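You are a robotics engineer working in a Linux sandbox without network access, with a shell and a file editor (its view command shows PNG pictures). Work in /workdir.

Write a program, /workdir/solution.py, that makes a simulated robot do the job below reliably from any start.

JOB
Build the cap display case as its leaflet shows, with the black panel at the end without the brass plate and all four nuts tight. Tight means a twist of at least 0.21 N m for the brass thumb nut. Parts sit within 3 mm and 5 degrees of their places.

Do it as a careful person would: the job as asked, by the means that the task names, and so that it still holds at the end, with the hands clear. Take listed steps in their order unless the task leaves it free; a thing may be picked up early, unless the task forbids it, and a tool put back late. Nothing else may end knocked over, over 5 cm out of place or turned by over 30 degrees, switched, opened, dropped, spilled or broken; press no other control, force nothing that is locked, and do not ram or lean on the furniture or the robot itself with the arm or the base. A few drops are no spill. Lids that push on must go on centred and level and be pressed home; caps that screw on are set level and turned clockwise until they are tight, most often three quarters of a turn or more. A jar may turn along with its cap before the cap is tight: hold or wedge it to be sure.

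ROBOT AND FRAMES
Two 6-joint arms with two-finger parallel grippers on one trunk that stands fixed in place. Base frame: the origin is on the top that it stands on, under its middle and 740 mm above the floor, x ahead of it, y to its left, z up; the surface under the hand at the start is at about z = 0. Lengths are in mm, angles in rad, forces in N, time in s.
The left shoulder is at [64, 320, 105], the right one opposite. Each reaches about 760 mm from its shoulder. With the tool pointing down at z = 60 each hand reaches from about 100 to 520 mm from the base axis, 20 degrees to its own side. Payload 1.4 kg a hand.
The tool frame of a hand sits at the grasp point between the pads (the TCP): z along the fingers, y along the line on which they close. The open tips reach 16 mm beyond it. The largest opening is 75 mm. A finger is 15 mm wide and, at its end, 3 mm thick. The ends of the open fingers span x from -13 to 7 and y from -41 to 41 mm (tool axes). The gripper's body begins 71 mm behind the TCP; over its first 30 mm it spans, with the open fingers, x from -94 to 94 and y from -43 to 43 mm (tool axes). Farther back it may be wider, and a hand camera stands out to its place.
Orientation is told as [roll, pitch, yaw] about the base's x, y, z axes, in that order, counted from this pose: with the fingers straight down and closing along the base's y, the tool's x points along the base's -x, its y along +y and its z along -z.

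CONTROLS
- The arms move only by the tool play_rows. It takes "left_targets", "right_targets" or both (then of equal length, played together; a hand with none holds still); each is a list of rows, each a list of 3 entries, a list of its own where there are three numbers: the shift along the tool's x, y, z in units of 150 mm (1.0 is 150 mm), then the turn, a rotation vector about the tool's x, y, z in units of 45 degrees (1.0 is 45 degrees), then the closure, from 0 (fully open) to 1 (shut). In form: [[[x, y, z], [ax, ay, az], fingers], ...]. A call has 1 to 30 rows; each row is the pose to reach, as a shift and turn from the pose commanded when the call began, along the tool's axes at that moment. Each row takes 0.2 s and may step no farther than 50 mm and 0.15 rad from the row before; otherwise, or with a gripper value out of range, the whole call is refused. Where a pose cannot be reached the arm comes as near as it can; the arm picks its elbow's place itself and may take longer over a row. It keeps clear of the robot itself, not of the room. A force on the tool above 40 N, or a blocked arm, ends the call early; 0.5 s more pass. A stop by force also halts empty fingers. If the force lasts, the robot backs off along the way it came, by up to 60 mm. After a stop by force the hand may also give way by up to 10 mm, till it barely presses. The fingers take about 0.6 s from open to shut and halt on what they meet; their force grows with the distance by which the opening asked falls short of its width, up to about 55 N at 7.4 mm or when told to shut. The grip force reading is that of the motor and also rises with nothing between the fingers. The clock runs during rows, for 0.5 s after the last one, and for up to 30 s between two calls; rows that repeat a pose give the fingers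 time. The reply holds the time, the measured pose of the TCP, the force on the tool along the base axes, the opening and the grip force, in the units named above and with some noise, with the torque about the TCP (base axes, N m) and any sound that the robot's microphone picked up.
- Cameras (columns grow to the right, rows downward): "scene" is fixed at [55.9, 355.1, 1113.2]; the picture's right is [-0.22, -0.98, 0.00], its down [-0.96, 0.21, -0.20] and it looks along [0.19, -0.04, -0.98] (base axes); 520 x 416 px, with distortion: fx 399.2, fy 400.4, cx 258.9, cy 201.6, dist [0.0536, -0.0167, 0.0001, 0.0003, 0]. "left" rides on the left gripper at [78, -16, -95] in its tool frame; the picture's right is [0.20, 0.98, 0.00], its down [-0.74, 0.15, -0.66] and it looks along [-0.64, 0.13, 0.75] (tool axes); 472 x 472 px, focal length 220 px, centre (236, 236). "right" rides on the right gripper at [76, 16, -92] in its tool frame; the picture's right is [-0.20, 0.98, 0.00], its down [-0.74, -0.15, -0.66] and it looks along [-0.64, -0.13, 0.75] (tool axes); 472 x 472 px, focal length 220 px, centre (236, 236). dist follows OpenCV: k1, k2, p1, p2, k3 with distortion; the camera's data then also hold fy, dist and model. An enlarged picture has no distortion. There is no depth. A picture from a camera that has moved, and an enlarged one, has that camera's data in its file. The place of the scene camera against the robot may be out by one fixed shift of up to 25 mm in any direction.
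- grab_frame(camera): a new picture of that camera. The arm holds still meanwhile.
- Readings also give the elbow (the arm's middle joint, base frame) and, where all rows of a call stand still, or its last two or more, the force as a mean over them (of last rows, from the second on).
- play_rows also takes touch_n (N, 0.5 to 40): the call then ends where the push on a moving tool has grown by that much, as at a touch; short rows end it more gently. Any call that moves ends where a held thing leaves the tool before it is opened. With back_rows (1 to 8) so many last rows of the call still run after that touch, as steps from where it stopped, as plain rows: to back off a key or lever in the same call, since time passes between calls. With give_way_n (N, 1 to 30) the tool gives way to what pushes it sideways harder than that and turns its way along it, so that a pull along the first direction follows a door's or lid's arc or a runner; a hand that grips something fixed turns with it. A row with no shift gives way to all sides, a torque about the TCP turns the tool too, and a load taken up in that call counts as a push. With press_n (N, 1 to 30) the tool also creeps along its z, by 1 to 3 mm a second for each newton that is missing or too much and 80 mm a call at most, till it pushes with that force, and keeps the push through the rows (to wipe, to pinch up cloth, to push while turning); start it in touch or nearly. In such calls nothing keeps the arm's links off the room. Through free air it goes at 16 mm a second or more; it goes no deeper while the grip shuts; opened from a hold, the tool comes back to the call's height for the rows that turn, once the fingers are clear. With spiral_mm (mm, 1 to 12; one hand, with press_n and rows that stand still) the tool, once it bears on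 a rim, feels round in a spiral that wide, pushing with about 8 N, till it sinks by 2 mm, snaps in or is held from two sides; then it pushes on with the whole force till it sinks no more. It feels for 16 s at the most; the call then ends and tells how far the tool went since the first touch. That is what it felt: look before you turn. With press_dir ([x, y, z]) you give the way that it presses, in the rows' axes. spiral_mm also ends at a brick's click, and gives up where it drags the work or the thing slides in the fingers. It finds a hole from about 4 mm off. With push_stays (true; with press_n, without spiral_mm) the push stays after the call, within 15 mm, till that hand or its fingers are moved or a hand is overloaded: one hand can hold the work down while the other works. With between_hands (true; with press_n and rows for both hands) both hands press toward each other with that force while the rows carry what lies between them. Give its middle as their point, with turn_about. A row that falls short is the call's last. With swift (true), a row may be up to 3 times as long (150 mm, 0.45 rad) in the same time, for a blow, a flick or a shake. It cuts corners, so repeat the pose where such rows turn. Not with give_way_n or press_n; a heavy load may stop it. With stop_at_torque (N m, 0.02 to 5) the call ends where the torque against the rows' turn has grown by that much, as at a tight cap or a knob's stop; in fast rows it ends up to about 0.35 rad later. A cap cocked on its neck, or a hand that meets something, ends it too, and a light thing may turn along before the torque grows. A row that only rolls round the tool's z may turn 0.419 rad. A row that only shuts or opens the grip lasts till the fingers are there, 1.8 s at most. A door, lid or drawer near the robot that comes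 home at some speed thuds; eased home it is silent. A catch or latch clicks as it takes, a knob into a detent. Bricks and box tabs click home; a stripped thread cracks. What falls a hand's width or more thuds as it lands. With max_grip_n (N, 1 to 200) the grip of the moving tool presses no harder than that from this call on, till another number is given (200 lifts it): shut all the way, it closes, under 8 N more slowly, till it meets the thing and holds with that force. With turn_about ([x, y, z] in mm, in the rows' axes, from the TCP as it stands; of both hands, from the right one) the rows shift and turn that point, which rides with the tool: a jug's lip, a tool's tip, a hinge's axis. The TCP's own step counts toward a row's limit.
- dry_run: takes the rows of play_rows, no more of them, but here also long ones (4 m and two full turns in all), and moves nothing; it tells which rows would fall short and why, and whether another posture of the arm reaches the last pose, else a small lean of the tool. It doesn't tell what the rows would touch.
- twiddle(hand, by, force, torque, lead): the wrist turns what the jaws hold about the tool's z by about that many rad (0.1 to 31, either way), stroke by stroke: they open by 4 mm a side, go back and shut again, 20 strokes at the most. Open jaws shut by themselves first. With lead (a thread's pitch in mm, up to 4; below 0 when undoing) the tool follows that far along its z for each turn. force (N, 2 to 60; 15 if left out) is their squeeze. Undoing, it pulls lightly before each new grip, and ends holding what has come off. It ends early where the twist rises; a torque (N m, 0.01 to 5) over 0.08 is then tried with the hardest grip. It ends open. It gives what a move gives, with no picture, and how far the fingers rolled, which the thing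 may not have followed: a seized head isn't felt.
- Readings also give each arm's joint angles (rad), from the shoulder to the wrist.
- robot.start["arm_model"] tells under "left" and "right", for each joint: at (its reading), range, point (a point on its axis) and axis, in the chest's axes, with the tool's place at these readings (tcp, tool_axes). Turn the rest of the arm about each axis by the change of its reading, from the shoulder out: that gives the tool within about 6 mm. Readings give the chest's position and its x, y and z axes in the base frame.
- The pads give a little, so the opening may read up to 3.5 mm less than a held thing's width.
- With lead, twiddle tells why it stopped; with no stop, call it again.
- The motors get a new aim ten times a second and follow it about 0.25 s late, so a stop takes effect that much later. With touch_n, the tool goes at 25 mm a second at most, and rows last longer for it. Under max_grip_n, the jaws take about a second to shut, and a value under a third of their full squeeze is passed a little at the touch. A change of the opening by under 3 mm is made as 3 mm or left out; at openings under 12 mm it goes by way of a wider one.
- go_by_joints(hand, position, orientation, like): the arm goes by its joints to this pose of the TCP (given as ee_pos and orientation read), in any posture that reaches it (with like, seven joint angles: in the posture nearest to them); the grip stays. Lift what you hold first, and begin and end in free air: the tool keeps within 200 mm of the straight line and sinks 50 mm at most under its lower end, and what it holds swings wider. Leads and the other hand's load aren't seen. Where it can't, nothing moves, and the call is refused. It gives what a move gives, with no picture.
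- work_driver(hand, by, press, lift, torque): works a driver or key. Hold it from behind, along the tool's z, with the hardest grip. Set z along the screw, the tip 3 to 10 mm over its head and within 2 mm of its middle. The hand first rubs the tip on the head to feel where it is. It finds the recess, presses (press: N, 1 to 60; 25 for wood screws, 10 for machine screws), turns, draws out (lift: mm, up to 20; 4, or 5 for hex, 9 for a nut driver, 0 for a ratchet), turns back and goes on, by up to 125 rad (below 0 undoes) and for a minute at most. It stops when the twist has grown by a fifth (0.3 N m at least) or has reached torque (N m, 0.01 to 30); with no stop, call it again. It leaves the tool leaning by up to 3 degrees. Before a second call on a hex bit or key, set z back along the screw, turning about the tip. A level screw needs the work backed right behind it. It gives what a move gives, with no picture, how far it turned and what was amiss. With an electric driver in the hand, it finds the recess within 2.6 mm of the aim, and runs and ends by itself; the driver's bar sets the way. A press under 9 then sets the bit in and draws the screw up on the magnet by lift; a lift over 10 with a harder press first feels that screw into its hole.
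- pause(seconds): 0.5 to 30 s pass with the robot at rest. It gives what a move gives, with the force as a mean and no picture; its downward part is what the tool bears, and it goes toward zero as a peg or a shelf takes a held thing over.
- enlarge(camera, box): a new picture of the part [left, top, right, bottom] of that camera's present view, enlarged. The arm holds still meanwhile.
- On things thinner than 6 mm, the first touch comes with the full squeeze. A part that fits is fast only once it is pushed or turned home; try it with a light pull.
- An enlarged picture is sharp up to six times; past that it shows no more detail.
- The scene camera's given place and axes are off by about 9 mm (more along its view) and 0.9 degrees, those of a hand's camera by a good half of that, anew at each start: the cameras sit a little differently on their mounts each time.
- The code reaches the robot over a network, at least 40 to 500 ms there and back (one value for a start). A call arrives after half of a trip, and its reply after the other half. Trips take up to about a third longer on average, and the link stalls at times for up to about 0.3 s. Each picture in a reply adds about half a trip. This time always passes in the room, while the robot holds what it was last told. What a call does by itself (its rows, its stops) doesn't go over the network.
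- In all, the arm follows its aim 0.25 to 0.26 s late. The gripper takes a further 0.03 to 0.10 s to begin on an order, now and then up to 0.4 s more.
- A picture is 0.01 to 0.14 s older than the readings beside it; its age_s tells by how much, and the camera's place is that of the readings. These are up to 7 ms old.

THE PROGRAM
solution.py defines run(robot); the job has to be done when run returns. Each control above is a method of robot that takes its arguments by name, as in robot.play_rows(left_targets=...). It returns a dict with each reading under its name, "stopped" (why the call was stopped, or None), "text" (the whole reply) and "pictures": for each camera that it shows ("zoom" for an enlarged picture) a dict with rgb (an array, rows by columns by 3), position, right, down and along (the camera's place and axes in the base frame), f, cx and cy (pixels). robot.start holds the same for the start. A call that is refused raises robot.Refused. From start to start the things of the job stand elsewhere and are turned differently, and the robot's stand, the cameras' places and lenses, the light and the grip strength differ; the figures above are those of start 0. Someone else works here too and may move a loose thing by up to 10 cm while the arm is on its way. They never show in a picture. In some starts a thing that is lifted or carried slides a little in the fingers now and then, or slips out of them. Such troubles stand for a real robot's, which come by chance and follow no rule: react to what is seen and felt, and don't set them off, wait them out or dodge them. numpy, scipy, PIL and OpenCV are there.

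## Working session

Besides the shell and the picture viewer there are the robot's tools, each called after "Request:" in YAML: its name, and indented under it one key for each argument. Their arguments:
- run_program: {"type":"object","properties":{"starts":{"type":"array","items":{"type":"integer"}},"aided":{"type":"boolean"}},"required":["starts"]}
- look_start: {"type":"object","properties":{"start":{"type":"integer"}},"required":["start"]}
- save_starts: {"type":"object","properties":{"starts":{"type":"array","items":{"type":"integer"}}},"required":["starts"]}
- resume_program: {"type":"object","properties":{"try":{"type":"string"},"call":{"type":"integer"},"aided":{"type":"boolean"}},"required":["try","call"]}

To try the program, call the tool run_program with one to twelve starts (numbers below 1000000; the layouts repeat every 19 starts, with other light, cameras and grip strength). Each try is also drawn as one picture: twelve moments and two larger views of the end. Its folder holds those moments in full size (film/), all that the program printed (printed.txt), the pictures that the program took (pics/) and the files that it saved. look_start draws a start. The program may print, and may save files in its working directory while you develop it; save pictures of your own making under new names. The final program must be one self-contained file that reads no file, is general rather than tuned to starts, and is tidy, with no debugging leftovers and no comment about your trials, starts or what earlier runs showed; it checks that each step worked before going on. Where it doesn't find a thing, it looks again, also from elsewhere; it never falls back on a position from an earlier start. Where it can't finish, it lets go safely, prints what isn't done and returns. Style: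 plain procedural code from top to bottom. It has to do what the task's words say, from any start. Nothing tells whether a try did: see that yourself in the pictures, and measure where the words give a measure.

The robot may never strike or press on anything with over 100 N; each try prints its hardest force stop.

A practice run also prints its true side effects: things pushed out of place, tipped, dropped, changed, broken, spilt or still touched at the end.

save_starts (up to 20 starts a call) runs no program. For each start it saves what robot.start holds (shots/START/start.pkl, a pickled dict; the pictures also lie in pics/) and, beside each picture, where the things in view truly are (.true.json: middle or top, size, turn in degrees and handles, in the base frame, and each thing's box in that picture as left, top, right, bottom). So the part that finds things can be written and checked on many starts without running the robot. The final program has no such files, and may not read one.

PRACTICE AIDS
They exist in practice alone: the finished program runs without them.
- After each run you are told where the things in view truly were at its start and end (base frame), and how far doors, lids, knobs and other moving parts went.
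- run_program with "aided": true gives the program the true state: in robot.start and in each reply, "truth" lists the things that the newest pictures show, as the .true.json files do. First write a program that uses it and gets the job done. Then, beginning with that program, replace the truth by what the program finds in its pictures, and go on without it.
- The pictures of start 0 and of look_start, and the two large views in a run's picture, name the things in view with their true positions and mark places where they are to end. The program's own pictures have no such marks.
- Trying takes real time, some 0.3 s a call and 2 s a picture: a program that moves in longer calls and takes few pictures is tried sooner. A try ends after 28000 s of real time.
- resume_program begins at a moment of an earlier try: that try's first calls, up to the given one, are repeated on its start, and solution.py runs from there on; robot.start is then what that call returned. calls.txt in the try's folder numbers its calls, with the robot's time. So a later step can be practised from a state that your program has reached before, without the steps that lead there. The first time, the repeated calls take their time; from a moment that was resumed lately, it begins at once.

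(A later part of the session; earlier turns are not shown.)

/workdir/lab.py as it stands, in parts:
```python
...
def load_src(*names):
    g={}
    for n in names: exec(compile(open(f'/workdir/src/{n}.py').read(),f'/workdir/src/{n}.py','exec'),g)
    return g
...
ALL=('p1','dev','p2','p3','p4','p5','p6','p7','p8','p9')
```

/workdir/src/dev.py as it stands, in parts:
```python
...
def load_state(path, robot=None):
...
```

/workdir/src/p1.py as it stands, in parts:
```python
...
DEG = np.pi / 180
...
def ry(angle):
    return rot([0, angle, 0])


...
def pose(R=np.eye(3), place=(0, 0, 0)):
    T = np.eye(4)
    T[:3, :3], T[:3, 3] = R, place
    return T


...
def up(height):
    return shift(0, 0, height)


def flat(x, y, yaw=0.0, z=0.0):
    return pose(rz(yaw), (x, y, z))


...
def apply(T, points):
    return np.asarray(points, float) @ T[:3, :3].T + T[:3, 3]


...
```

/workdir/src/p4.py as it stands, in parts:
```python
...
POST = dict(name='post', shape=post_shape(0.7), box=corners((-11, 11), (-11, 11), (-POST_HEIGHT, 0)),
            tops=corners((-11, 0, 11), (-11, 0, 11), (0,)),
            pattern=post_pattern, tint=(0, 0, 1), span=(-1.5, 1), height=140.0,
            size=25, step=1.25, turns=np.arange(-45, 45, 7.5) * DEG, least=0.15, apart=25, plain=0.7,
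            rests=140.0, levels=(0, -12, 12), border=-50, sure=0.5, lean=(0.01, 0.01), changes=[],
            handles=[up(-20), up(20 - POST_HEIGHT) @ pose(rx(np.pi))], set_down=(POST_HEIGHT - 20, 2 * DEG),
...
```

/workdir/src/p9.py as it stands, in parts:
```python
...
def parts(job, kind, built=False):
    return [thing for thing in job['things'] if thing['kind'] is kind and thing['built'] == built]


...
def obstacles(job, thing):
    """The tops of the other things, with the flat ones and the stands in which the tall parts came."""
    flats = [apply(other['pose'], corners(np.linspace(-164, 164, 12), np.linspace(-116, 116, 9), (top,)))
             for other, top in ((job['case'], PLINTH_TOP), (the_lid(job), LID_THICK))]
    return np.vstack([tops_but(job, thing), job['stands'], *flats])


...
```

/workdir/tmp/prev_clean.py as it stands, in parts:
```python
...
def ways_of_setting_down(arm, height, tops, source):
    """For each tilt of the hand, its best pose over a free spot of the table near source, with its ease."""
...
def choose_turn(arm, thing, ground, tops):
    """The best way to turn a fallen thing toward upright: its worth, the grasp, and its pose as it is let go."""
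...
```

```bash
cd /workdir; python3 mkfinal.py solution.py; cp solution.py tmp/clean9.py; rm -rf src_old9; cp -r src src_old9; wc -l solution.py; awk 'length>120' solution.py | head; python3 -m pyflakes solution.py 2>&1 | head; grep -n -E "DEV|log\(|keep\(|check\(|dev_|pickle|open\(" solution.py | head; python3 -c "import solution"; diff tmp/clean7.py solution.py | grep -c '^[<>]'; diff tmp/clean7.py solution.py | head -400
```

```text
unused top: []
2184 lines
2183 solution.py
python3.13: No module named pyflakes
611:        image = np.log(cv2.GaussianBlur(picture['rgb'].astype(np.float32), (0, 0), 0.7) + 4) @ np.float32(tint)
882:    redness = np.log(cv2.GaussianBlur(picture['rgb'].astype(np.float32), (0, 0), 1.6) + 4) @ np.float32(PLINTH['tint'])
174
659c659
< PLINTH_TOP, POST_TOP, ROD_TOP, PEG_OFFSET = 24.0, 144.0, 158.0, 35.0
---
> PLINTH_TOP, POST_TOP, ROD_TOP, PEG_OFFSET, RACK_PITCH = 24.0, 144.0, 158.0, 35.0, 38.0
781c781,796
<     return pointing((0, 0, 11 + tilt / DEG / 10), tilt, heading) @ shift(*-PADS)
---
>     return pointing((0, 0, 11 + abs(tilt) / DEG / 10), tilt, heading) @ shift(*-PADS)
> 
> 
> def lying_panel_kind(panel):
>     """A panel that has fallen flat, perhaps with an edge propped on something."""
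>     half, middle = panel['box'][:, 0].max(), PANEL_HEIGHT / 2
> 
>     def pattern(x, y):
>         return [band(x, y - middle, half, middle, -20, 0) - band(x, y - middle, half, middle, 4, 20)]
>     slopes = [rx(angle * DEG) for angle in (-24, -12, 0, 12, 24)] + [rz(angle * DEG) for angle in (-6, 6)]
>     props = [up(-middle) @ pose(R, (0, y, 0)) @ up(middle) for R in slopes for y in (-12, 0, 12)]
>     shifts = [shift(x, 0, z) for x in range(-24, 25, 12) for z in (-10, 0, 10)]
>     return dict(name=panel['name'], shape=panel['shape'], box=panel['box'], tops=panel['tops'],
>                 stance=pose(rx(np.pi / 2)), pattern=pattern, tint=(-1, 0, 1), span=(-0.1, 0.25), height=13.0,
>                 size=half + 55, step=4, turns=np.arange(0, 360, 3) * DEG, least=0.05, apart=25,
>                 rests=13.0, levels=(0,), border=-50, sure=0.55, lean=(0.1, 0.05), changes=[props, shifts] * 2)
793,794c808,809
<                 plain=0.3, rests=127.0, levels=(0, 16), border=-50, sure=0.58, lean=(0.06, 0.003),
<                 changes=[leans + sways, shifts] * 2, sways=sways,
---
>                 plain=0.3, rests=127.0, levels=(0, 16, -9), border=-50, sure=0.58, lean=(0.06, 0.003),
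>                 changes=[leans + sways, shifts] * 2, sways=sways, stand=corners(range(-70, 71, 7), (-10, 0, 10), (0,)),
805c820,821
< #   sways                  how it may have tipped over in its slot
---
> #   sways, stand           how it may have tipped over in its slot, and the outline of what it came in
> #   lying, stance          the kind as which it is looked for once it has fallen over, and that kind's pose
829a846,847
> NUT_AT_FOOT = dict(NUT, grasps=[nut_grasp(-tilt * DEG, heading * DEG)
>                                 for tilt in range(10, 51, 5) for heading in range(0, 360, 15)])
843c861
<             width=22.0, opening=42, fold=4, weight=0.8,
---
>             width=22.0, opening=42, fold=4, weight=0.8, stand=corners((-23, 0, 23), (-23, 0, 23), (0,)),
853a872,873
> POST['lying'] = LYING_POST
> SHORT['lying'], BLACK['lying'], LONG['lying'] = map(lying_panel_kind, (SHORT, BLACK, LONG))
1083c1103
< def search(job, kind, count, home, last, others=(), allowed=lambda T: True):
---
> def search(job, kind, count, home, last, others=(), allowed=lambda T: True, hints=lambda found: ()):
1085,1086c1105,1107
<     there on whatever they may have come to stand, else in their home area, in ever more pictures."""
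<     found, seen = [], []
---
>     there on whatever they may have come to stand, else in their home area, in ever more pictures.
>     The hints are further places to look at, given those that are found."""
>     found, seen, forms = [], [], [kind, kind['lying']] if last and 'lying' in kind else [kind]
1110c1131
<     areas = [near(T, 130) for T in last if not (is_new(T) and is_at(kind, T))] + [home]
---
>     areas = [near(T, 130) for T in last if not (is_new(T) and is_at(forms[0 if T[2, 2] > 0.7 else -1], T))] + [home]
1115c1136
<             for form in (POST, LYING_POST) if kind is POST and last else (kind,):
---
>             for form in forms:
1116a1138,1140
>             for guess in hints(found):
>                 if len(found) < count and is_new(guess):
>                     is_at(kind, guess)
1507a1532,1541
> def cross_gap(job, arm):
>     """Carries a panel from the rack to the case, parallel to the case's side: so it can be set up again if it falls."""
>     case, load = job['case']['pose'], tool_aim(arm) @ arm['held']
>     turn = yaw_of(inv(case) @ load)
>     stops = [case @ flat(70, y, turn - wrap(turn, np.pi), ABOVE_ALL + 13 + PANEL_HEIGHT) for y in (230, 100)]
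>     for stop in stops if (inv(case) @ load)[1, 3] > 230 else ():
>         if leeway(arm, stop @ inv(arm['held'])) > 0.02:
>             go_to(arm, stop @ inv(arm['held']))
> 
> 
1512a1547,1548
>     if len(tips) == 2:
>         cross_gap(job, arm)
1713c1749
< def find(job, kind, count, home, allowed=lambda T: True):
---
> def find(job, kind, count, home, **clues):
1716c1752
<     found = search(job, kind, count - len(built), home, last, built, allowed)
---
>     found = search(job, kind, count - len(built), home, last, built, **clues)
1728a1765,1770
> def slots_beside(panels, steps):
>     """The places in the rack that lie so many slots from those of these panels that stand."""
>     return [flat(*apply(T, (0, RACK_PITCH * step, -PANEL_HEIGHT / 2))[:2], yaw_of(T), LONG['rests'])
>             for T in panels if T[2, 2] > 0.7 for step in steps]
> 
> 
1731c1773
<     find(job, LONG, 2, PANEL_AREA)
---
>     find(job, LONG, 2, PANEL_AREA, hints=lambda found: slots_beside(found, (-1, 1)))
1737c1779
<         return in_rack or T[2, 3] > PLINTH_TOP + PANEL_HEIGHT - 5
---
>         return in_rack or not PANEL_HEIGHT + 4 < T[2, 3] < PLINTH_TOP + PANEL_HEIGHT - 5
1739c1781
<         find(job, kind, 1, near(longs[0], 140), fits)
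---
>         find(job, kind, 1, near(longs[0], 140), allowed=fits, hints=lambda _: slots_beside(longs, (-2, -1, 1, 2)))
1762c1804
<     find(job, NUT, 4, NUT_AREA, lambda T: norm((T - the_lid(job)['pose'])[:2, 3]) > 25)
---
>     find(job, NUT, 4, NUT_AREA, allowed=lambda T: norm((T - the_lid(job)['pose'])[:2, 3]) > 25)
1771,1772c1813,1814
<     tall = [apply(thing['pose'], thing['kind']['tops']) for thing in job['things'] if thing['pose'][2, 3] > 100]
<     job['stands'] = np.vstack(tall) * [1, 1, 0] + [0, 0, 25]
---
>     stands = [apply(thing['pose'], thing['kind']['stand']) for thing in job['things'] if 'stand' in thing['kind']]
>     job['stands'] = np.vstack(stands) * [1, 1, 0] + [0, 0, 28]
1798a1841,1918
> def push_room(T, tops):
>     """How far the wide open fingers, from their tips to their roots, stay from things that stand higher."""
>     outline = [(7, 39, 12), (-13, 39, 12), (7, 47, -10), (-35, 43, -10), (-60, 47, -32)]
>     spots = apply(T, np.vstack([outline, np.multiply(outline, [1, -1, 1])]))[:, None]
>     return (norm((spots - tops)[..., :2]) + 99 * (spots[..., 2] > tops[:, 2])).min() - 7
> 
> 
> def begin_push(job, thing, finger, roll, tracks, best_x):
>     """Chooses among the tracks, in the case's frame, for the tip of the open hand's left (1) or right (-1) finger.
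>     Sets that tip down at the start of the track, and gives the tool's poses along it."""
>     arm, tops, options = alone(job, 'left'), np.vstack([tops_but(job, thing), job['stands']]), []
>     for track, tilt in itertools.product(tracks, np.arange(2, 33, 10) * DEG):
>         turn = rx(roll) @ ry(-tilt) @ DOWN
>         way = [job['case']['pose'] @ pose(turn, tip) @ shift(-7, -37.5 * finger, -16) for tip in track]
>         easy = min(min(ease(arm, T, tops, 30), push_room(T, tops) / 100, 0.08) for T in way[::3])
>         price = abs(track[0][0] - best_x) / 2000 + tilt / 30 + arm['whim'] * arm['dice'].random() / 20
>         options += [(easy - price, way)] if easy > 0 else []
>     if not options:
>         raise Trouble(f"the fallen {thing['kind']['name']} is out of reach")
>     way = max(options, key=lambda option: option[0])[1]
>     set_grip(arm, 75.5)
>     go_to(arm, up(45) @ way[0])
>     close_in(arm, up(24) @ way[0])
>     glide(arm, up(-4) @ way[0], 3, rest=2)
>     if (tool_now(arm) - way[0])[2, 3] > 8:
>         raise Trouble(f"the finger does not get down beside the fallen {thing['kind']['name']}")
>     return way
> 
> 
> def push_off(job, thing, edge):
>     """Pushes a panel, whose inner edge is propped on the plinth, off it."""
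>     depths = np.where(abs(edge[:, 0]) < 164, 116 - edge[:, 1], -99)
>     length = depths.max() + 12
>     tracks = [np.linspace((x, y - 7, max(z - 6, PLINTH_TOP)), (x, y + length, max(z - 6, PLINTH_TOP)), 7)
>               for x, y, z in edge if abs(x) < 125]
>     way = begin_push(job, thing, -1, 6 * DEG, tracks, edge[depths > depths.max() - 10, 0].mean())
>     relax(job['left'])
>     haul(job['left'], way[-1])
>     thing['pose'] = shift(*job['case']['pose'][:3, 1] * length) @ thing['pose']
> 
> 
> def pry_up(job, thing, edge):
>     """Pushes a panel by its outer edge against the plinth and swings it up, till it leans on a post or,
>     with none behind it, stands on its edge."""
>     arm, case, tracks, foot = job['left'], job['case']['pose'], [], 117.5
>     lean = (7 if abs(edge[:, 0]).max() > 130 else 1.5) * DEG
>     for x, y, z in edge[abs(edge[:, 0]) < 125]:
>         z = z - 4 if z > 10 else 0
>         angles = np.linspace(np.arcsin(min(z / PANEL_HEIGHT, 1)), np.pi / 2 + lean, 25)
>         arc = [x, foot, 0] + PANEL_HEIGHT * np.c_[0 * angles, np.cos(angles), np.sin(angles)]
>         tracks.append(np.vstack([np.linspace((x, y + 7, z), arc[0], 6), arc]))
>     way = begin_push(job, thing, 1, edge[:, 2].mean() / PANEL_HEIGHT - 7 * DEG, tracks, edge[:, 0].mean())
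>     tip, touch = (7, 37.5, 16), (tool_now(arm) - way[0])[2, 3]
>     glide(arm, up(touch) @ way[5], 5)
>     path = []
>     for k, T in enumerate([up(touch) @ way[5]] * 5 + way[7:]):
>         x, y, z = apply(inv(case) @ T, tip)
>         force = case[:3, :3] @ [0, foot - y, -z] / PANEL_HEIGHT * min(k + 1, 4.5)
>         path.append(joints_for(arm, T) + give(arm, joints_for(arm, T), tip, force))
>     play(arm, path)
>     thing['pose'] = case @ pose(rx(0.6 * lean), (edge[:, 0].mean(), foot, 0)) @ up(PANEL_HEIGHT)
> 
> 
> def stand_panel(job, thing):
>     """Brings a panel that has fallen beside the case a step nearer to standing there."""
>     T, kind, arm = inv(job['case']['pose']) @ thing['pose'], thing['kind'], job['left']
>     edges = [apply(T @ up(z), kind['tops'][1:-1]) for z in (0, -PANEL_HEIGHT)]
>     inner, outer = sorted(edges, key=lambda edge: edge[:, 1].mean())
>     if abs(T[0, 0]) < 0.7 or not 0 < inner[:, 1].mean() < 300 or abs(T[0, 3]) > 160:
>         raise Trouble(f"the fallen {kind['name']} lies where it can't be stood up")
>     if inner[:, 2].mean() > PLINTH_TOP - 4 and inner[:, 1].min() < 120:
>         push_off(job, thing, inner)
>     else:
>         pry_up(job, thing, outer)
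>     relax(arm)
>     glide(arm, up(30) @ tool_aim(arm), 5)
> 
> 
1805c1925
<         turn_up(job, thing)
---
>         (turn_up if 'handles' in kind else stand_panel)(job, thing)
1827c1947,1948
<     """Lays the nuts on the lid, which will bring them within the left hand's reach."""
---
>     """Lays the nuts on the lid, which will bring them within the left hand's reach.
>     One that lies too near an arm's foot is taken with the fingers pointing back."""
1835,1837c1956,1962
<             choices = {hand: choose_grasp(job[hand], NUT, nut['pose'], place, tops, 60, 16) for hand in SIDE}
<             hand = max(choices, key=lambda hand: choices[hand][0])
<             move_over(alone(job, hand), nut, *choices[hand][1:], tops)
---
>             choices = []
>             for kind in NUT, NUT_AT_FOOT:
>                 choices += [(*choose_grasp(job[hand], kind, nut['pose'], place, tops, 60, 16), hand) for hand in SIDE]
>                 worth, grasp, seat, hand = max(choices, key=lambda choice: choice[0])
>                 if worth > 0:
>                     break
>             move_over(alone(job, hand), nut, grasp, seat, tops)
1947a2073
>     set_upright(job, kind, find_panels)
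```

```bash
cd /workdir; cat > tmp/t6.py <<'E'
from lab import *
G=load_src(*ALL); globals().update(G)
import os,glob; os.chdir('/workdir/tmp')
for f in sorted(glob.glob('/workdir/runs/048_start*/state7.pkl')):
    job,k,dev=load_state(f); post=parts(job,POST)[0]; arm=job['left']; arm['width']=42
    tops=obstacles(job,post); res=[]
    for x,y,yaw in (300,270,0),(250,270,80),(450,280,30):
        post['pose']=flat(x,y,yaw*DEG,11)@pose(ry(np.pi/2))@up(64)
        res.append(round(choose_turn(arm,post,0,tops)[0],2))
    print(f[14:],len(ways_of_setting_down(arm,108,tops,np.array([300,300,0.]))),res)
E
timeout 200 python3 -c "import sys; sys.path.insert(0,'.'); exec(open('tmp/t6.py').read())" | sed 's/np.float64//g'
```

```text
048_start11/state7.pkl 17 [-9, (0.22), -9]
048_start12/state7.pkl 19 [-9, (0.22), -9]
048_start16/state7.pkl 19 [-9, (0.22), -9]
048_start17/state7.pkl 19 [(0.12), (0.23), (0.14)]
048_start18/state7.pkl 19 [-9, (0.22), -9]
048_start19/state7.pkl 16 [-9, (0.21), -9]
048_start20/state7.pkl 19 [-9, (0.21), -9]
048_start25/state7.pkl 17 [-9, (0.21), -9]
048_start27/state7.pkl 19 [-9, (0.22), -9]
048_start28/state7.pkl 19 [-9, (0.21), -9]
048_start7/state7.pkl 19 [-9, (0.21), -9]
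```

```bash
cd /workdir; cat > tmp/t6.py <<'E'
from lab import *
G=load_src(*ALL); globals().update(G)
import os,glob; os.chdir('/workdir/tmp')
for f in sorted(glob.glob('/workdir/runs/048_start*/state7.pkl'))[:6]:
    job,k,dev=load_state(f); post=parts(job,POST)[0]; arm=job['left']; arm['width']=42
    first=load_state(f.replace('state7','state2'))[0]
    new=job['stands']; old=np.vstack([apply(t['pose'],t['kind']['tops']) for t in first['things'] if t['pose'][2,3]>100])*[1,1,0]+[0,0,25]
    for st in new,old:
        job['stands']=st
        tops=obstacles(job,post); res=[]
        for x,y,yaw in (300,270,0),(300,270,45),(300,270,135),(250,270,80),(450,280,30),(450,280,100),(100,470,0),(450,560,60):
            post['pose']=flat(x,y,yaw*DEG,11)@pose(ry(np.pi/2))@up(64)
            res.append(round(choose_turn(arm,post,0,tops)[0],2))
        print(f[14:],res)
E
timeout 200 python3 -c "import sys; sys.path.insert(0,'.'); exec(open('tmp/t6.py').read())" | sed 's/np.float64//g'
```

```text
048_start11/state7.pkl [-9, (0.22), (0.18), (0.22), -9, (0.15), (0.15), -9]
048_start11/state7.pkl [-9, (0.22), (0.18), (0.22), -9, (0.15), (0.15), -9]
048_start12/state7.pkl [-9, (0.22), (0.15), (0.22), -9, (0.22), -9, -9]
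048_start12/state7.pkl [-9, (0.22), (0.15), (0.22), -9, (0.22), -9, -9]
048_start16/state7.pkl [-9, (0.22), (0.12), (0.22), -9, (0.23), (0.15), -9]
048_start16/state7.pkl [-9, (0.22), (0.12), (0.22), -9, (0.23), (0.15), -9]
048_start17/state7.pkl [(0.12), (0.23), (0.22), (0.23), (0.14), (0.23), (0.22), -9]
048_start17/state7.pkl [(0.12), (0.23), (0.22), (0.23), (0.14), (0.23), (0.22), -9]
048_start18/state7.pkl [-9, (0.22), (0.21), (0.22), -9, (0.13), (0.17), -9]
048_start18/state7.pkl [-9, (0.22), (0.21), (0.22), -9, (0.13), (0.17), -9]
048_start19/state7.pkl [-9, (0.21), (0.2), (0.21), -9, -9, -9, -9]
048_start19/state7.pkl [-9, (0.21), (0.2), (0.21), -9, -9, -9, -9]
```

Request:
run_program:
  starts: [103,104,105,106,107,109,111,113,114,115,116,117]
  aided: false

```text
start 103: the program ran to its end; ended at 3653 s after 2156 calls; force stops 0; side effects: none; picture: runs/049_start103/film.png
truly, at the start (base frame, mm): case plinth middle [348.0, 262.0, 79.0], turned -89.0 degrees; slotted post middle [149.0, 686.0, 76.0], turned -90.0 degrees; slotted post middle [213.0, 686.0, 76.0], turned -90.0 degrees; slotted post middle [149.0, 622.0, 76.0], turned -90.0 degrees; slotted post middle [213.0, 622.0, 76.0], turned -90.0 degrees; short panel middle [267.0, 423.0, 68.0], turned -1.0 degrees; back panel middle [268.0, 461.0, 68.0], turned -1.0 degrees; long panel middle [269.0, 499.0, 68.0], turned -1.0 degrees; long panel middle [270.0, 537.0, 68.0], turned -1.0 degrees; cap block middle [381.0, 663.0, 41.0], turned -32.0 degrees; case lid middle [321.0, -7.0, 14.0], turned -88.0 degrees; brass thumb nut middle [247.0, -200.0, 7.0], turned -2.0 degrees; brass thumb nut middle [445.0, -204.0, 7.0], turned -166.0 degrees; brass thumb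 nut middle [354.0, -211.0, 7.0], turned 78.0 degrees; brass thumb nut middle [462.0, -277.0, 7.0], turned 8.0 degrees; button tin middle [388.0, -375.0, 13.0], turned -90.0 degrees
truly, at the end (base frame, mm): case plinth middle [328.0, 99.0, 79.0], turned -76.0 degrees; slotted post middle [446.0, 229.0, 80.0], turned -166.0 degrees; slotted post middle [210.0, -30.0, 80.0], turned 104.0 degrees; slotted post middle [493.0, 38.0, 80.0], turned -166.0 degrees; slotted post middle [163.0, 160.0, 80.0], turned -168.0 degrees; short panel middle [186.0, 65.0, 84.0], turned -76.0 degrees; back panel middle [470.0, 134.0, 84.0], turned -76.0 degrees; long panel middle [352.0, 4.0, 84.0], turned 14.0 degrees; long panel middle [304.0, 194.0, 84.0], turned 14.0 degrees; cap block middle [362.0, 107.0, 65.0], turned -141.0 degrees; case lid middle [329.0, 99.0, 158.0], turned -77.0 degrees; brass thumb nut middle [447.0, 229.0, 154.0], turned -16.0 degrees; brass thumb nut middle [163.0, 160.0, 154.0], turned 157.0 degrees; brass thumb nut middle [209.0, -31.0, 154.0], turned 53.0 degrees; brass thumb nut middle [493.0, 39.0, 154.0], turned 22.0 degrees; cotton reel middle [295.0, -450.0, 21.0], turned 90.0 degrees
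The case is built and its four nuts are tight.

start 104: the program ran to its end; ended at 3910 s after 2128 calls; force stops 0; side effects: none; picture: runs/049_start104/film.png
truly, at the start (base frame, mm): case plinth middle [332.0, 215.0, 79.0], turned -89.0 degrees; slotted post middle [302.0, 639.0, 76.0], turned -102.0 degrees; slotted post middle [364.0, 626.0, 76.0], turned -102.0 degrees; slotted post middle [289.0, 576.0, 76.0], turned -102.0 degrees; slotted post middle [351.0, 563.0, 76.0], turned -102.0 degrees; short panel middle [315.0, 380.0, 67.0], turned 0.0 degrees; back panel middle [315.0, 412.0, 68.0], turned 0.0 degrees; long panel middle [315.0, 450.0, 68.0], turned 0.0 degrees; long panel middle [315.0, 488.0, 68.0], turned 0.0 degrees; cap block middle [526.0, 604.0, 41.0], turned 16.0 degrees; case lid middle [341.0, -66.0, 14.0], turned -90.0 degrees; brass thumb nut middle [244.0, -225.0, 7.0], turned 1.0 degrees; brass thumb nut middle [383.0, -239.0, 7.0], turned 63.0 degrees; brass thumb nut middle [320.0, -326.0, 7.0], turned -29.0 degrees; brass thumb nut middle [519.0, -227.0, 7.0], turned 102.0 degrees; post holder middle [327.0, 601.0, 14.0], turned -102.0 degrees
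truly, at the end (base frame, mm): case plinth middle [329.0, 97.0, 79.0], turned -76.0 degrees; slotted post middle [164.0, 158.0, 80.0], turned -168.0 degrees; slotted post middle [210.0, -33.0, 80.0], turned -167.0 degrees; slotted post middle [494.0, 36.0, 80.0], turned -167.0 degrees; slotted post middle [448.0, 226.0, 80.0], turned -76.0 degrees; short panel middle [187.0, 63.0, 84.0], turned -76.0 degrees; back panel middle [471.0, 132.0, 84.0], turned -76.0 degrees; long panel middle [351.0, 1.0, 84.0], turned 14.0 degrees; long panel middle [306.0, 192.0, 84.0], turned 14.0 degrees; cap block middle [362.0, 106.0, 65.0], turned -168.0 degrees; case lid middle [330.0, 96.0, 158.0], turned -76.0 degrees; brass thumb nut middle [494.0, 36.0, 154.0], turned 4.0 degrees; brass thumb nut middle [164.0, 158.0, 154.0], turned 27.0 degrees; brass thumb nut middle [210.0, -32.0, 154.0], turned -48.0 degrees; brass thumb nut middle [448.0, 227.0, 154.0], turned 174.0 degrees; thimble middle [235.0, -425.0, 11.0], turned -90.0 degrees
The case is built and its four nuts are tight.

start 105: the program ran to its end; ended at 3821 s after 2116 calls; force stops 0; side effects: none; picture: runs/049_start105/film.png
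truly, at the start (base frame, mm): case plinth middle [340.0, 208.0, 79.0], turned -89.0 degrees; slotted post middle [181.0, 619.0, 76.0], turned -97.0 degrees; slotted post middle [244.0, 611.0, 76.0], turned -97.0 degrees; slotted post middle [173.0, 556.0, 76.0], turned -97.0 degrees; slotted post middle [237.0, 548.0, 76.0], turned -97.0 degrees; short panel middle [356.0, 379.0, 67.0], turned 0.0 degrees; back panel middle [355.0, 411.0, 68.0], turned 0.0 degrees; long panel middle [355.0, 449.0, 68.0], turned 0.0 degrees; long panel middle [355.0, 487.0, 68.0], turned 0.0 degrees; cap block middle [602.0, 535.0, 41.0], turned -148.0 degrees; case lid middle [342.0, -45.0, 14.0], turned -88.0 degrees; brass thumb nut middle [129.0, -101.0, 7.0], turned -132.0 degrees; brass thumb nut middle [251.0, -211.0, 7.0], turned -138.0 degrees; brass thumb nut middle [360.0, -229.0, 7.0], turned 163.0 degrees; brass thumb nut middle [508.0, -211.0, 7.0], turned 86.0 degrees; button tin middle [388.0, -425.0, 13.0], turned -90.0 degrees
truly, at the end (base frame, mm): case plinth middle [297.0, 90.0, 79.0], turned -77.0 degrees; slotted post middle [418.0, 219.0, 80.0], turned -167.0 degrees; slotted post middle [177.0, -37.0, 80.0], turned -167.0 degrees; slotted post middle [461.0, 27.0, 80.0], turned 103.0 degrees; slotted post middle [133.0, 154.0, 80.0], turned -167.0 degrees; short panel middle [155.0, 59.0, 84.0], turned -77.0 degrees; back panel middle [439.0, 123.0, 84.0], turned -77.0 degrees; long panel middle [318.0, -5.0, 84.0], turned 13.0 degrees; long panel middle [276.0, 186.0, 84.0], turned 13.0 degrees; cap block middle [331.0, 97.0, 65.0], turned 58.0 degrees; case lid middle [297.0, 89.0, 158.0], turned -77.0 degrees; brass thumb nut middle [418.0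, 218.0, 154.0], turned -55.0 degrees; brass thumb nut middle [133.0, 153.0, 154.0], turned -168.0 degrees; brass thumb nut middle [177.0, -38.0, 154.0], turned 121.0 degrees; brass thumb nut middle [462.0, 27.0, 154.0], turned 94.0 degrees; thimble middle [235.0, -425.0, 11.0], turned -90.0 degrees
The case is built and its four nuts are tight.

start 106: the program ran to its end; ended at 3442 s after 2106 calls; force stops 0; side effects: none; picture: runs/049_start106/film.png
truly, at the start (base frame, mm): case plinth middle [339.0, 157.0, 79.0], turned -92.0 degrees; slotted post middle [186.0, 575.0, 76.0], turned -91.0 degrees; slotted post middle [250.0, 575.0, 76.0], turned -91.0 degrees; slotted post middle [185.0, 511.0, 76.0], turned -91.0 degrees; slotted post middle [249.0, 511.0, 76.0], turned -91.0 degrees; short panel middle [307.0, 316.0, 67.0], turned 1.0 degrees; back panel middle [306.0, 348.0, 68.0], turned 1.0 degrees; long panel middle [306.0, 386.0, 68.0], turned 1.0 degrees; long panel middle [305.0, 424.0, 68.0], turned 1.0 degrees; cap block middle [402.0, 558.0, 41.0], turned 79.0 degrees; case lid middle [303.0, -107.0, 14.0], turned -93.0 degrees; brass thumb nut middle [248.0, -322.0, 7.0], turned 23.0 degrees; brass thumb nut middle [268.0, -267.0, 7.0], turned 108.0 degrees; brass thumb nut middle [351.0, -283.0, 7.0], turned 93.0 degrees; brass thumb nut middle [513.0, -262.0, 7.0], turned -65.0 degrees; panel holder middle [306.0, 369.0, 14.0], turned -89.0 degrees
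truly, at the end (base frame, mm): case plinth middle [314.0, 99.0, 79.0], turned -75.0 degrees; slotted post middle [481.0, 41.0, 80.0], turned -165.0 degrees; slotted post middle [148.0, 156.0, 80.0], turned -165.0 degrees; slotted post middle [199.0, -34.0, 80.0], turned -164.0 degrees; slotted post middle [431.0, 231.0, 80.0], turned -76.0 degrees; short panel middle [173.0, 61.0, 84.0], turned -75.0 degrees; back panel middle [456.0, 137.0, 84.0], turned -75.0 degrees; long panel middle [340.0, 4.0, 84.0], turned 15.0 degrees; long panel middle [290.0, 194.0, 84.0], turned 15.0 degrees; cap block middle [348.0, 108.0, 65.0], turned -28.0 degrees; case lid middle [314.0, 97.0, 158.0], turned -75.0 degrees; brass thumb nut middle [148.0, 156.0, 154.0], turned -110.0 degrees; brass thumb nut middle [199.0, -34.0, 154.0], turned 78.0 degrees; brass thumb nut middle [430.0, 231.0, 154.0], turned 60.0 degrees; brass thumb nut middle [481.0, 42.0, 154.0], turned -91.0 degrees; thimble middle [235.0, -475.0, 11.0], turned -90.0 degrees
The case is built and its four nuts are tight.

start 107: the program ran to its end; ended at 3268 s after 2001 calls; force stops 0; side effects: none; picture: runs/049_start107/film.png
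truly, at the start (base frame, mm): case plinth middle [344.0, 214.0, 79.0], turned -91.0 degrees; slotted post middle [146.0, 609.0, 76.0], turned -85.0 degrees; slotted post middle [210.0, 615.0, 76.0], turned -85.0 degrees; slotted post middle [152.0, 545.0, 76.0], turned -85.0 degrees; slotted post middle [216.0, 551.0, 76.0], turned -85.0 degrees; short panel middle [263.0, 373.0, 68.0], turned 0.0 degrees; back panel middle [263.0, 411.0, 68.0], turned 0.0 degrees; long panel middle [263.0, 449.0, 68.0], turned 0.0 degrees; long panel middle [264.0, 487.0, 68.0], turned 0.0 degrees; cap block middle [535.0, 551.0, 41.0], turned 25.0 degrees; case lid middle [307.0, -54.0, 14.0], turned -85.0 degrees; brass thumb nut middle [218.0, -300.0, 7.0], turned -153.0 degrees; brass thumb nut middle [278.0, -297.0, 7.0], turned 139.0 degrees; brass thumb nut middle [511.0, -137.0, 7.0], turned -4.0 degrees; brass thumb nut middle [388.0, -235.0, 7.0], turned 134.0 degrees; post holder middle [181.0, 580.0, 14.0], turned -85.0 degrees
truly, at the end (base frame, mm): case plinth middle [306.0, 94.0, 79.0], turned -76.0 degrees; slotted post middle [189.0, -37.0, 80.0], turned -166.0 degrees; slotted post middle [423.0, 226.0, 80.0], turned -75.0 degrees; slotted post middle [472.0, 36.0, 80.0], turned -165.0 degrees; slotted post middle [140.0, 153.0, 80.0], turned -166.0 degrees; short panel middle [165.0, 58.0, 84.0], turned -75.0 degrees; back panel middle [448.0, 131.0, 84.0], turned -75.0 degrees; long panel middle [330.0, -1.0, 84.0], turned 14.0 degrees; long panel middle [281.0, 190.0, 84.0], turned 15.0 degrees; cap block middle [339.0, 102.0, 65.0], turned -113.0 degrees; case lid middle [306.0, 93.0, 158.0], turned -76.0 degrees; brass thumb nut middle [423.0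, 226.0, 154.0], turned -161.0 degrees; brass thumb nut middle [189.0, -37.0, 154.0], turned 107.0 degrees; brass thumb nut middle [472.0, 36.0, 154.0], turned 6.0 degrees; brass thumb nut middle [140.0, 153.0, 154.0], turned 116.0 degrees; thimble middle [235.0, -425.0, 11.0], turned -90.0 degrees
The case is built and its four nuts are tight.

start 109: the program ran to its end; ended at 4069 s after 2153 calls; force stops 0; side effects: none; picture: runs/049_start109/film.png
truly, at the start (base frame, mm): case plinth middle [324.0, 225.0, 79.0], turned -91.0 degrees; slotted post middle [264.0, 624.0, 76.0], turned -104.0 degrees; slotted post middle [327.0, 609.0, 76.0], turned -104.0 degrees; slotted post middle [249.0, 562.0, 76.0], turned -104.0 degrees; slotted post middle [311.0, 547.0, 76.0], turned -104.0 degrees; short panel middle [355.0, 373.0, 68.0], turned 0.0 degrees; back panel middle [355.0, 411.0, 68.0], turned 0.0 degrees; long panel middle [355.0, 449.0, 68.0], turned 0.0 degrees; long panel middle [355.0, 487.0, 68.0], turned 0.0 degrees; cap block middle [439.0, 587.0, 41.0], turned 91.0 degrees; case lid middle [338.0, -42.0, 14.0], turned -95.0 degrees; brass thumb nut middle [284.0, -330.0, 7.0], turned -23.0 degrees; brass thumb nut middle [330.0, -252.0, 7.0], turned 173.0 degrees; brass thumb nut middle [397.0, -229.0, 7.0], turned -159.0 degrees; brass thumb nut middle [528.0, -324.0, 7.0], turned 150.0 degrees; post holder middle [288.0, 586.0, 14.0], turned -104.0 degrees
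truly, at the end (base frame, mm): case plinth middle [316.0, 104.0, 79.0], turned -74.0 degrees; slotted post middle [484.0, 49.0, 80.0], turned -77.0 degrees; slotted post middle [150.0, 159.0, 80.0], turned -166.0 degrees; slotted post middle [202.0, -30.0, 80.0], turned 106.0 degrees; slotted post middle [431.0, 237.0, 80.0], turned -73.0 degrees; short panel middle [176.0, 65.0, 84.0], turned -74.0 degrees; back panel middle [458.0, 143.0, 84.0], turned -74.0 degrees; long panel middle [342.0, 10.0, 84.0], turned 16.0 degrees; long panel middle [290.0, 197.0, 84.0], turned 16.0 degrees; cap block middle [350.0, 114.0, 65.0], turned -15.0 degrees; case lid middle [318.0, 105.0, 158.0], turned -74.0 degrees; brass thumb nut middle [203.0, -30.0, 154.0], turned -64.0 degrees; brass thumb nut middle [150.0, 159.0, 154.0], turned 143.0 degrees; brass thumb nut middle [431.0, 237.0, 154.0], turned -127.0 degrees; brass thumb nut middle [484.0, 49.0, 154.0], turned -106.0 degrees; thimble middle [235.0, -425.0, 11.0], turned -90.0 degrees
The case is built and its four nuts are tight.

start 111: the program ran to its end; ended at 3366 s after 2085 calls; force stops 0; side effects: none; picture: runs/049_start111/film.png
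truly, at the start (base frame, mm): case plinth middle [323.0, 199.0, 79.0], turned -91.0 degrees; slotted post middle [239.0, 603.0, 76.0], turned -93.0 degrees; slotted post middle [302.0, 600.0, 76.0], turned -93.0 degrees; slotted post middle [235.0, 539.0, 76.0], turned -93.0 degrees; slotted post middle [299.0, 536.0, 76.0], turned -93.0 degrees; short panel middle [263.0, 358.0, 68.0], turned 7.0 degrees; back panel middle [258.0, 396.0, 68.0], turned 7.0 degrees; long panel middle [254.0, 434.0, 68.0], turned 7.0 degrees; long panel middle [249.0, 471.0, 68.0], turned 7.0 degrees; cap block middle [451.0, 587.0, 41.0], turned 2.0 degrees; case lid middle [355.0, -55.0, 14.0], turned -90.0 degrees; brass thumb nut middle [345.0, -209.0, 7.0], turned 128.0 degrees; brass thumb nut middle [428.0, -348.0, 7.0], turned -103.0 degrees; brass thumb nut middle [570.0, -93.0, 7.0], turned 77.0 degrees; brass thumb nut middle [416.0, -284.0, 7.0], turned -95.0 degrees; post holder middle [269.0, 570.0, 14.0], turned -93.0 degrees
truly, at the end (base frame, mm): case plinth middle [317.0, 97.0, 79.0], turned -76.0 degrees; slotted post middle [151.0, 157.0, 80.0], turned -166.0 degrees; slotted post middle [435.0, 228.0, 80.0], turned -75.0 degrees; slotted post middle [483.0, 38.0, 80.0], turned -168.0 degrees; slotted post middle [199.0, -33.0, 80.0], turned -165.0 degrees; short panel middle [175.0, 62.0, 84.0], turned -76.0 degrees; back panel middle [459.0, 134.0, 84.0], turned -76.0 degrees; long panel middle [340.0, 2.0, 84.0], turned 14.0 degrees; long panel middle [293.0, 192.0, 84.0], turned 14.0 degrees; cap block middle [350.0, 105.0, 65.0], turned -177.0 degrees; case lid middle [318.0, 97.0, 158.0], turned -76.0 degrees; brass thumb nut middle [200.0, -34.0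, 154.0], turned 92.0 degrees; brass thumb nut middle [151.0, 156.0, 154.0], turned 48.0 degrees; brass thumb nut middle [483.0, 38.0, 154.0], turned 172.0 degrees; brass thumb nut middle [435.0, 228.0, 154.0], turned -54.0 degrees; thimble middle [235.0, -425.0, 11.0], turned -90.0 degrees
The case is built and its four nuts are tight.

start 113: the simulator could not run this start; take another

start 114: the simulator could not run this start; take another

start 115: the program ran to its end; ended at 3226 s after 2050 calls; force stops 0; side effects: none; picture: runs/049_start115/film.png
truly, at the start (base frame, mm): case plinth middle [328.0, 215.0, 79.0], turned -89.0 degrees; slotted post middle [221.0, 636.0, 76.0], turned -111.0 degrees; slotted post middle [281.0, 613.0, 76.0], turned -111.0 degrees; slotted post middle [198.0, 576.0, 76.0], turned -111.0 degrees; slotted post middle [258.0, 553.0, 76.0], turned -111.0 degrees; short panel middle [338.0, 368.0, 68.0], turned -5.0 degrees; back panel middle [341.0, 406.0, 68.0], turned -5.0 degrees; long panel middle [344.0, 444.0, 68.0], turned -5.0 degrees; long panel middle [348.0, 482.0, 68.0], turned -5.0 degrees; cap block middle [436.0, 589.0, 41.0], turned -87.0 degrees; case lid middle [340.0, -69.0, 14.0], turned -87.0 degrees; brass thumb nut middle [125.0, -197.0, 7.0], turned -10.0 degrees; brass thumb nut middle [178.0, -245.0, 7.0], turned 161.0 degrees; brass thumb nut middle [446.0, -306.0, 7.0], turned 87.0 degrees; brass thumb nut middle [497.0, -305.0, 7.0], turned 12.0 degrees; button tin middle [388.0, -425.0, 13.0], turned -90.0 degrees
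truly, at the end (base frame, mm): case plinth middle [304.0, 100.0, 79.0], turned -76.0 degrees; slotted post middle [422.0, 231.0, 80.0], turned -167.0 degrees; slotted post middle [187.0, -31.0, 80.0], turned 104.0 degrees; slotted post middle [470.0, 41.0, 80.0], turned 105.0 degrees; slotted post middle [139.0, 159.0, 80.0], turned -166.0 degrees; short panel middle [163.0, 65.0, 84.0], turned -76.0 degrees; back panel middle [446.0, 137.0, 84.0], turned -76.0 degrees; long panel middle [329.0, 4.0, 84.0], turned 14.0 degrees; long panel middle [281.0, 196.0, 84.0], turned 14.0 degrees; cap block middle [339.0, 109.0, 65.0], turned 166.0 degrees; case lid middle [304.0, 99.0, 158.0], turned -76.0 degrees; brass thumb nut middle [139.0, 159.0, 154.0], turned -38.0 degrees; brass thumb nut middle [187.0, -31.0, 154.0], turned 124.0 degrees; brass thumb nut middle [470.0, 41.0, 154.0], turned 99.0 degrees; brass thumb nut middle [422.0, 231.0, 154.0], turned 1.0 degrees; thimble middle [235.0, -425.0, 11.0], turned -90.0 degrees
The case is built and its four nuts are tight.

start 116: the program ran to its end; ended at 4271 s after 2105 calls; force stops 0; side effects: none; picture: runs/049_start116/film.png
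truly, at the start (base frame, mm): case plinth middle [336.0, 219.0, 79.0], turned -92.0 degrees; slotted post middle [102.0, 525.0, 76.0], turned -61.0 degrees; slotted post middle [158.0, 555.0, 76.0], turned -61.0 degrees; slotted post middle [133.0, 469.0, 76.0], turned -61.0 degrees; slotted post middle [189.0, 499.0, 76.0], turned -61.0 degrees; short panel middle [422.0, 379.0, 68.0], turned -2.0 degrees; back panel middle [423.0, 417.0, 68.0], turned -2.0 degrees; long panel middle [425.0, 455.0, 68.0], turned -2.0 degrees; long panel middle [426.0, 493.0, 68.0], turned -2.0 degrees; cap block middle [491.0, 610.0, 41.0], turned -180.0 degrees; case lid middle [280.0, -79.0, 14.0], turned 84.0 degrees; brass thumb nut middle [201.0, -282.0, 7.0], turned 46.0 degrees; brass thumb nut middle [321.0, -269.0, 7.0], turned 44.0 degrees; brass thumb nut middle [384.0, -329.0, 7.0], turned -127.0 degrees; brass thumb nut middle [491.0, -252.0, 7.0], turned 0.0 degrees; post holder middle [145.0, 512.0, 14.0], turned -61.0 degrees
truly, at the end (base frame, mm): case plinth middle [312.0, 96.0, 79.0], turned -75.0 degrees; slotted post middle [479.0, 37.0, 80.0], turned -165.0 degrees; slotted post middle [147.0, 154.0, 80.0], turned -167.0 degrees; slotted post middle [196.0, -36.0, 80.0], turned -165.0 degrees; slotted post middle [429.0, 227.0, 80.0], turned -76.0 degrees; short panel middle [172.0, 60.0, 84.0], turned -75.0 degrees; back panel middle [454.0, 133.0, 84.0], turned -75.0 degrees; long panel middle [337.0, 1.0, 84.0], turned 14.0 degrees; long panel middle [288.0, 190.0, 84.0], turned 15.0 degrees; cap block middle [347.0, 103.0, 65.0], turned -162.0 degrees; case lid middle [313.0, 95.0, 158.0], turned 104.0 degrees; brass thumb nut middle [479.0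, 38.0, 154.0], turned -170.0 degrees; brass thumb nut middle [196.0, -36.0, 154.0], turned 14.0 degrees; brass thumb nut middle [147.0, 154.0, 154.0], turned -155.0 degrees; brass thumb nut middle [429.0, 227.0, 154.0], turned 7.0 degrees; post holder middle [145.0, 512.0, 14.0], turned -61.0 degrees
The case is built and its four nuts are tight.

start 117: the program ran to its end; ended at 3510 s after 2014 calls; force stops 0; side effects: none; picture: runs/049_start117/film.png
truly, at the start (base frame, mm): case plinth middle [332.0, 221.0, 79.0], turned -88.0 degrees; slotted post middle [143.0, 631.0, 76.0], turned -104.0 degrees; slotted post middle [205.0, 615.0, 76.0], turned -104.0 degrees; slotted post middle [128.0, 569.0, 76.0], turned -104.0 degrees; slotted post middle [190.0, 553.0, 76.0], turned -104.0 degrees; short panel middle [350.0, 376.0, 68.0], turned 3.0 degrees; back panel middle [348.0, 414.0, 68.0], turned 3.0 degrees; long panel middle [346.0, 452.0, 68.0], turned 3.0 degrees; long panel middle [344.0, 490.0, 68.0], turned 3.0 degrees; cap block middle [369.0, 616.0, 41.0], turned -65.0 degrees; case lid middle [336.0, -40.0, 14.0], turned -89.0 degrees; brass thumb nut middle [266.0, -344.0, 7.0], turned -29.0 degrees; brass thumb nut middle [247.0, -203.0, 7.0], turned 135.0 degrees; brass thumb nut middle [315.0, -238.0, 7.0], turned 91.0 degrees; brass thumb nut middle [564.0, -258.0, 7.0], turned -128.0 degrees; post holder middle [166.0, 592.0, 14.0], turned -104.0 degrees
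truly, at the end (base frame, mm): case plinth middle [308.0, 94.0, 79.0], turned -76.0 degrees; slotted post middle [427.0, 224.0, 80.0], turned -167.0 degrees; slotted post middle [189.0, -36.0, 80.0], turned 104.0 degrees; slotted post middle [473.0, 33.0, 80.0], turned 104.0 degrees; slotted post middle [143.0, 155.0, 80.0], turned 103.0 degrees; short panel middle [166.0, 60.0, 84.0], turned -76.0 degrees; back panel middle [450.0, 129.0, 84.0], turned -76.0 degrees; long panel middle [331.0, -2.0, 84.0], turned 14.0 degrees; long panel middle [285.0, 189.0, 84.0], turned 14.0 degrees; cap block middle [341.0, 103.0, 65.0], turned -172.0 degrees; case lid middle [308.0, 94.0, 158.0], turned -77.0 degrees; brass thumb nut middle [143.0, 154.0, 154.0], turned -64.0 degrees; brass thumb nut middle [190.0, -36.0, 154.0], turned 94.0 degrees; brass thumb nut middle [473.0, 33.0, 154.0], turned 99.0 degrees; brass thumb nut middle [427.0, 224.0, 154.0], turned -145.0 degrees; thimble middle [235.0, -425.0, 11.0], turned -90.0 degrees
The case is built and its four nuts are tight.
```

```bash
cd /workdir && wc -l solution.py && cmp solution.py tmp/clean9.py && python -m py_compile solution.py && echo OK; ls runs | tail -12; ls runs/049_start117; grep -nE "open\(|pickle|truth|imwrite|np\.save|np\.load" solution.py | head
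```

```text
2183 solution.py
OK
048_start28
048_start7
049_start103
049_start104
049_start105
049_start106
049_start107
049_start109
049_start111
049_start115
049_start116
049_start117
calls.txt
film
film.png
pics
printed.txt
solution.py
```

```bash
cd /workdir && for d in runs/049_*; do echo "== $d"; cat $d/printed.txt | tail -5; done
```

```text
== runs/049_start103
The case is built and its four nuts are tight.
== runs/049_start104
The case is built and its four nuts are tight.
== runs/049_start105
The case is built and its four nuts are tight.
== runs/049_start106
The case is built and its four nuts are tight.
== runs/049_start107
The case is built and its four nuts are tight.
== runs/049_start109
The case is built and its four nuts are tight.
== runs/049_start111
The case is built and its four nuts are tight.
== runs/049_start115
The case is built and its four nuts are tight.
== runs/049_start116
The case is built and its four nuts are tight.
== runs/049_start117
The case is built and its four nuts are tight.
```

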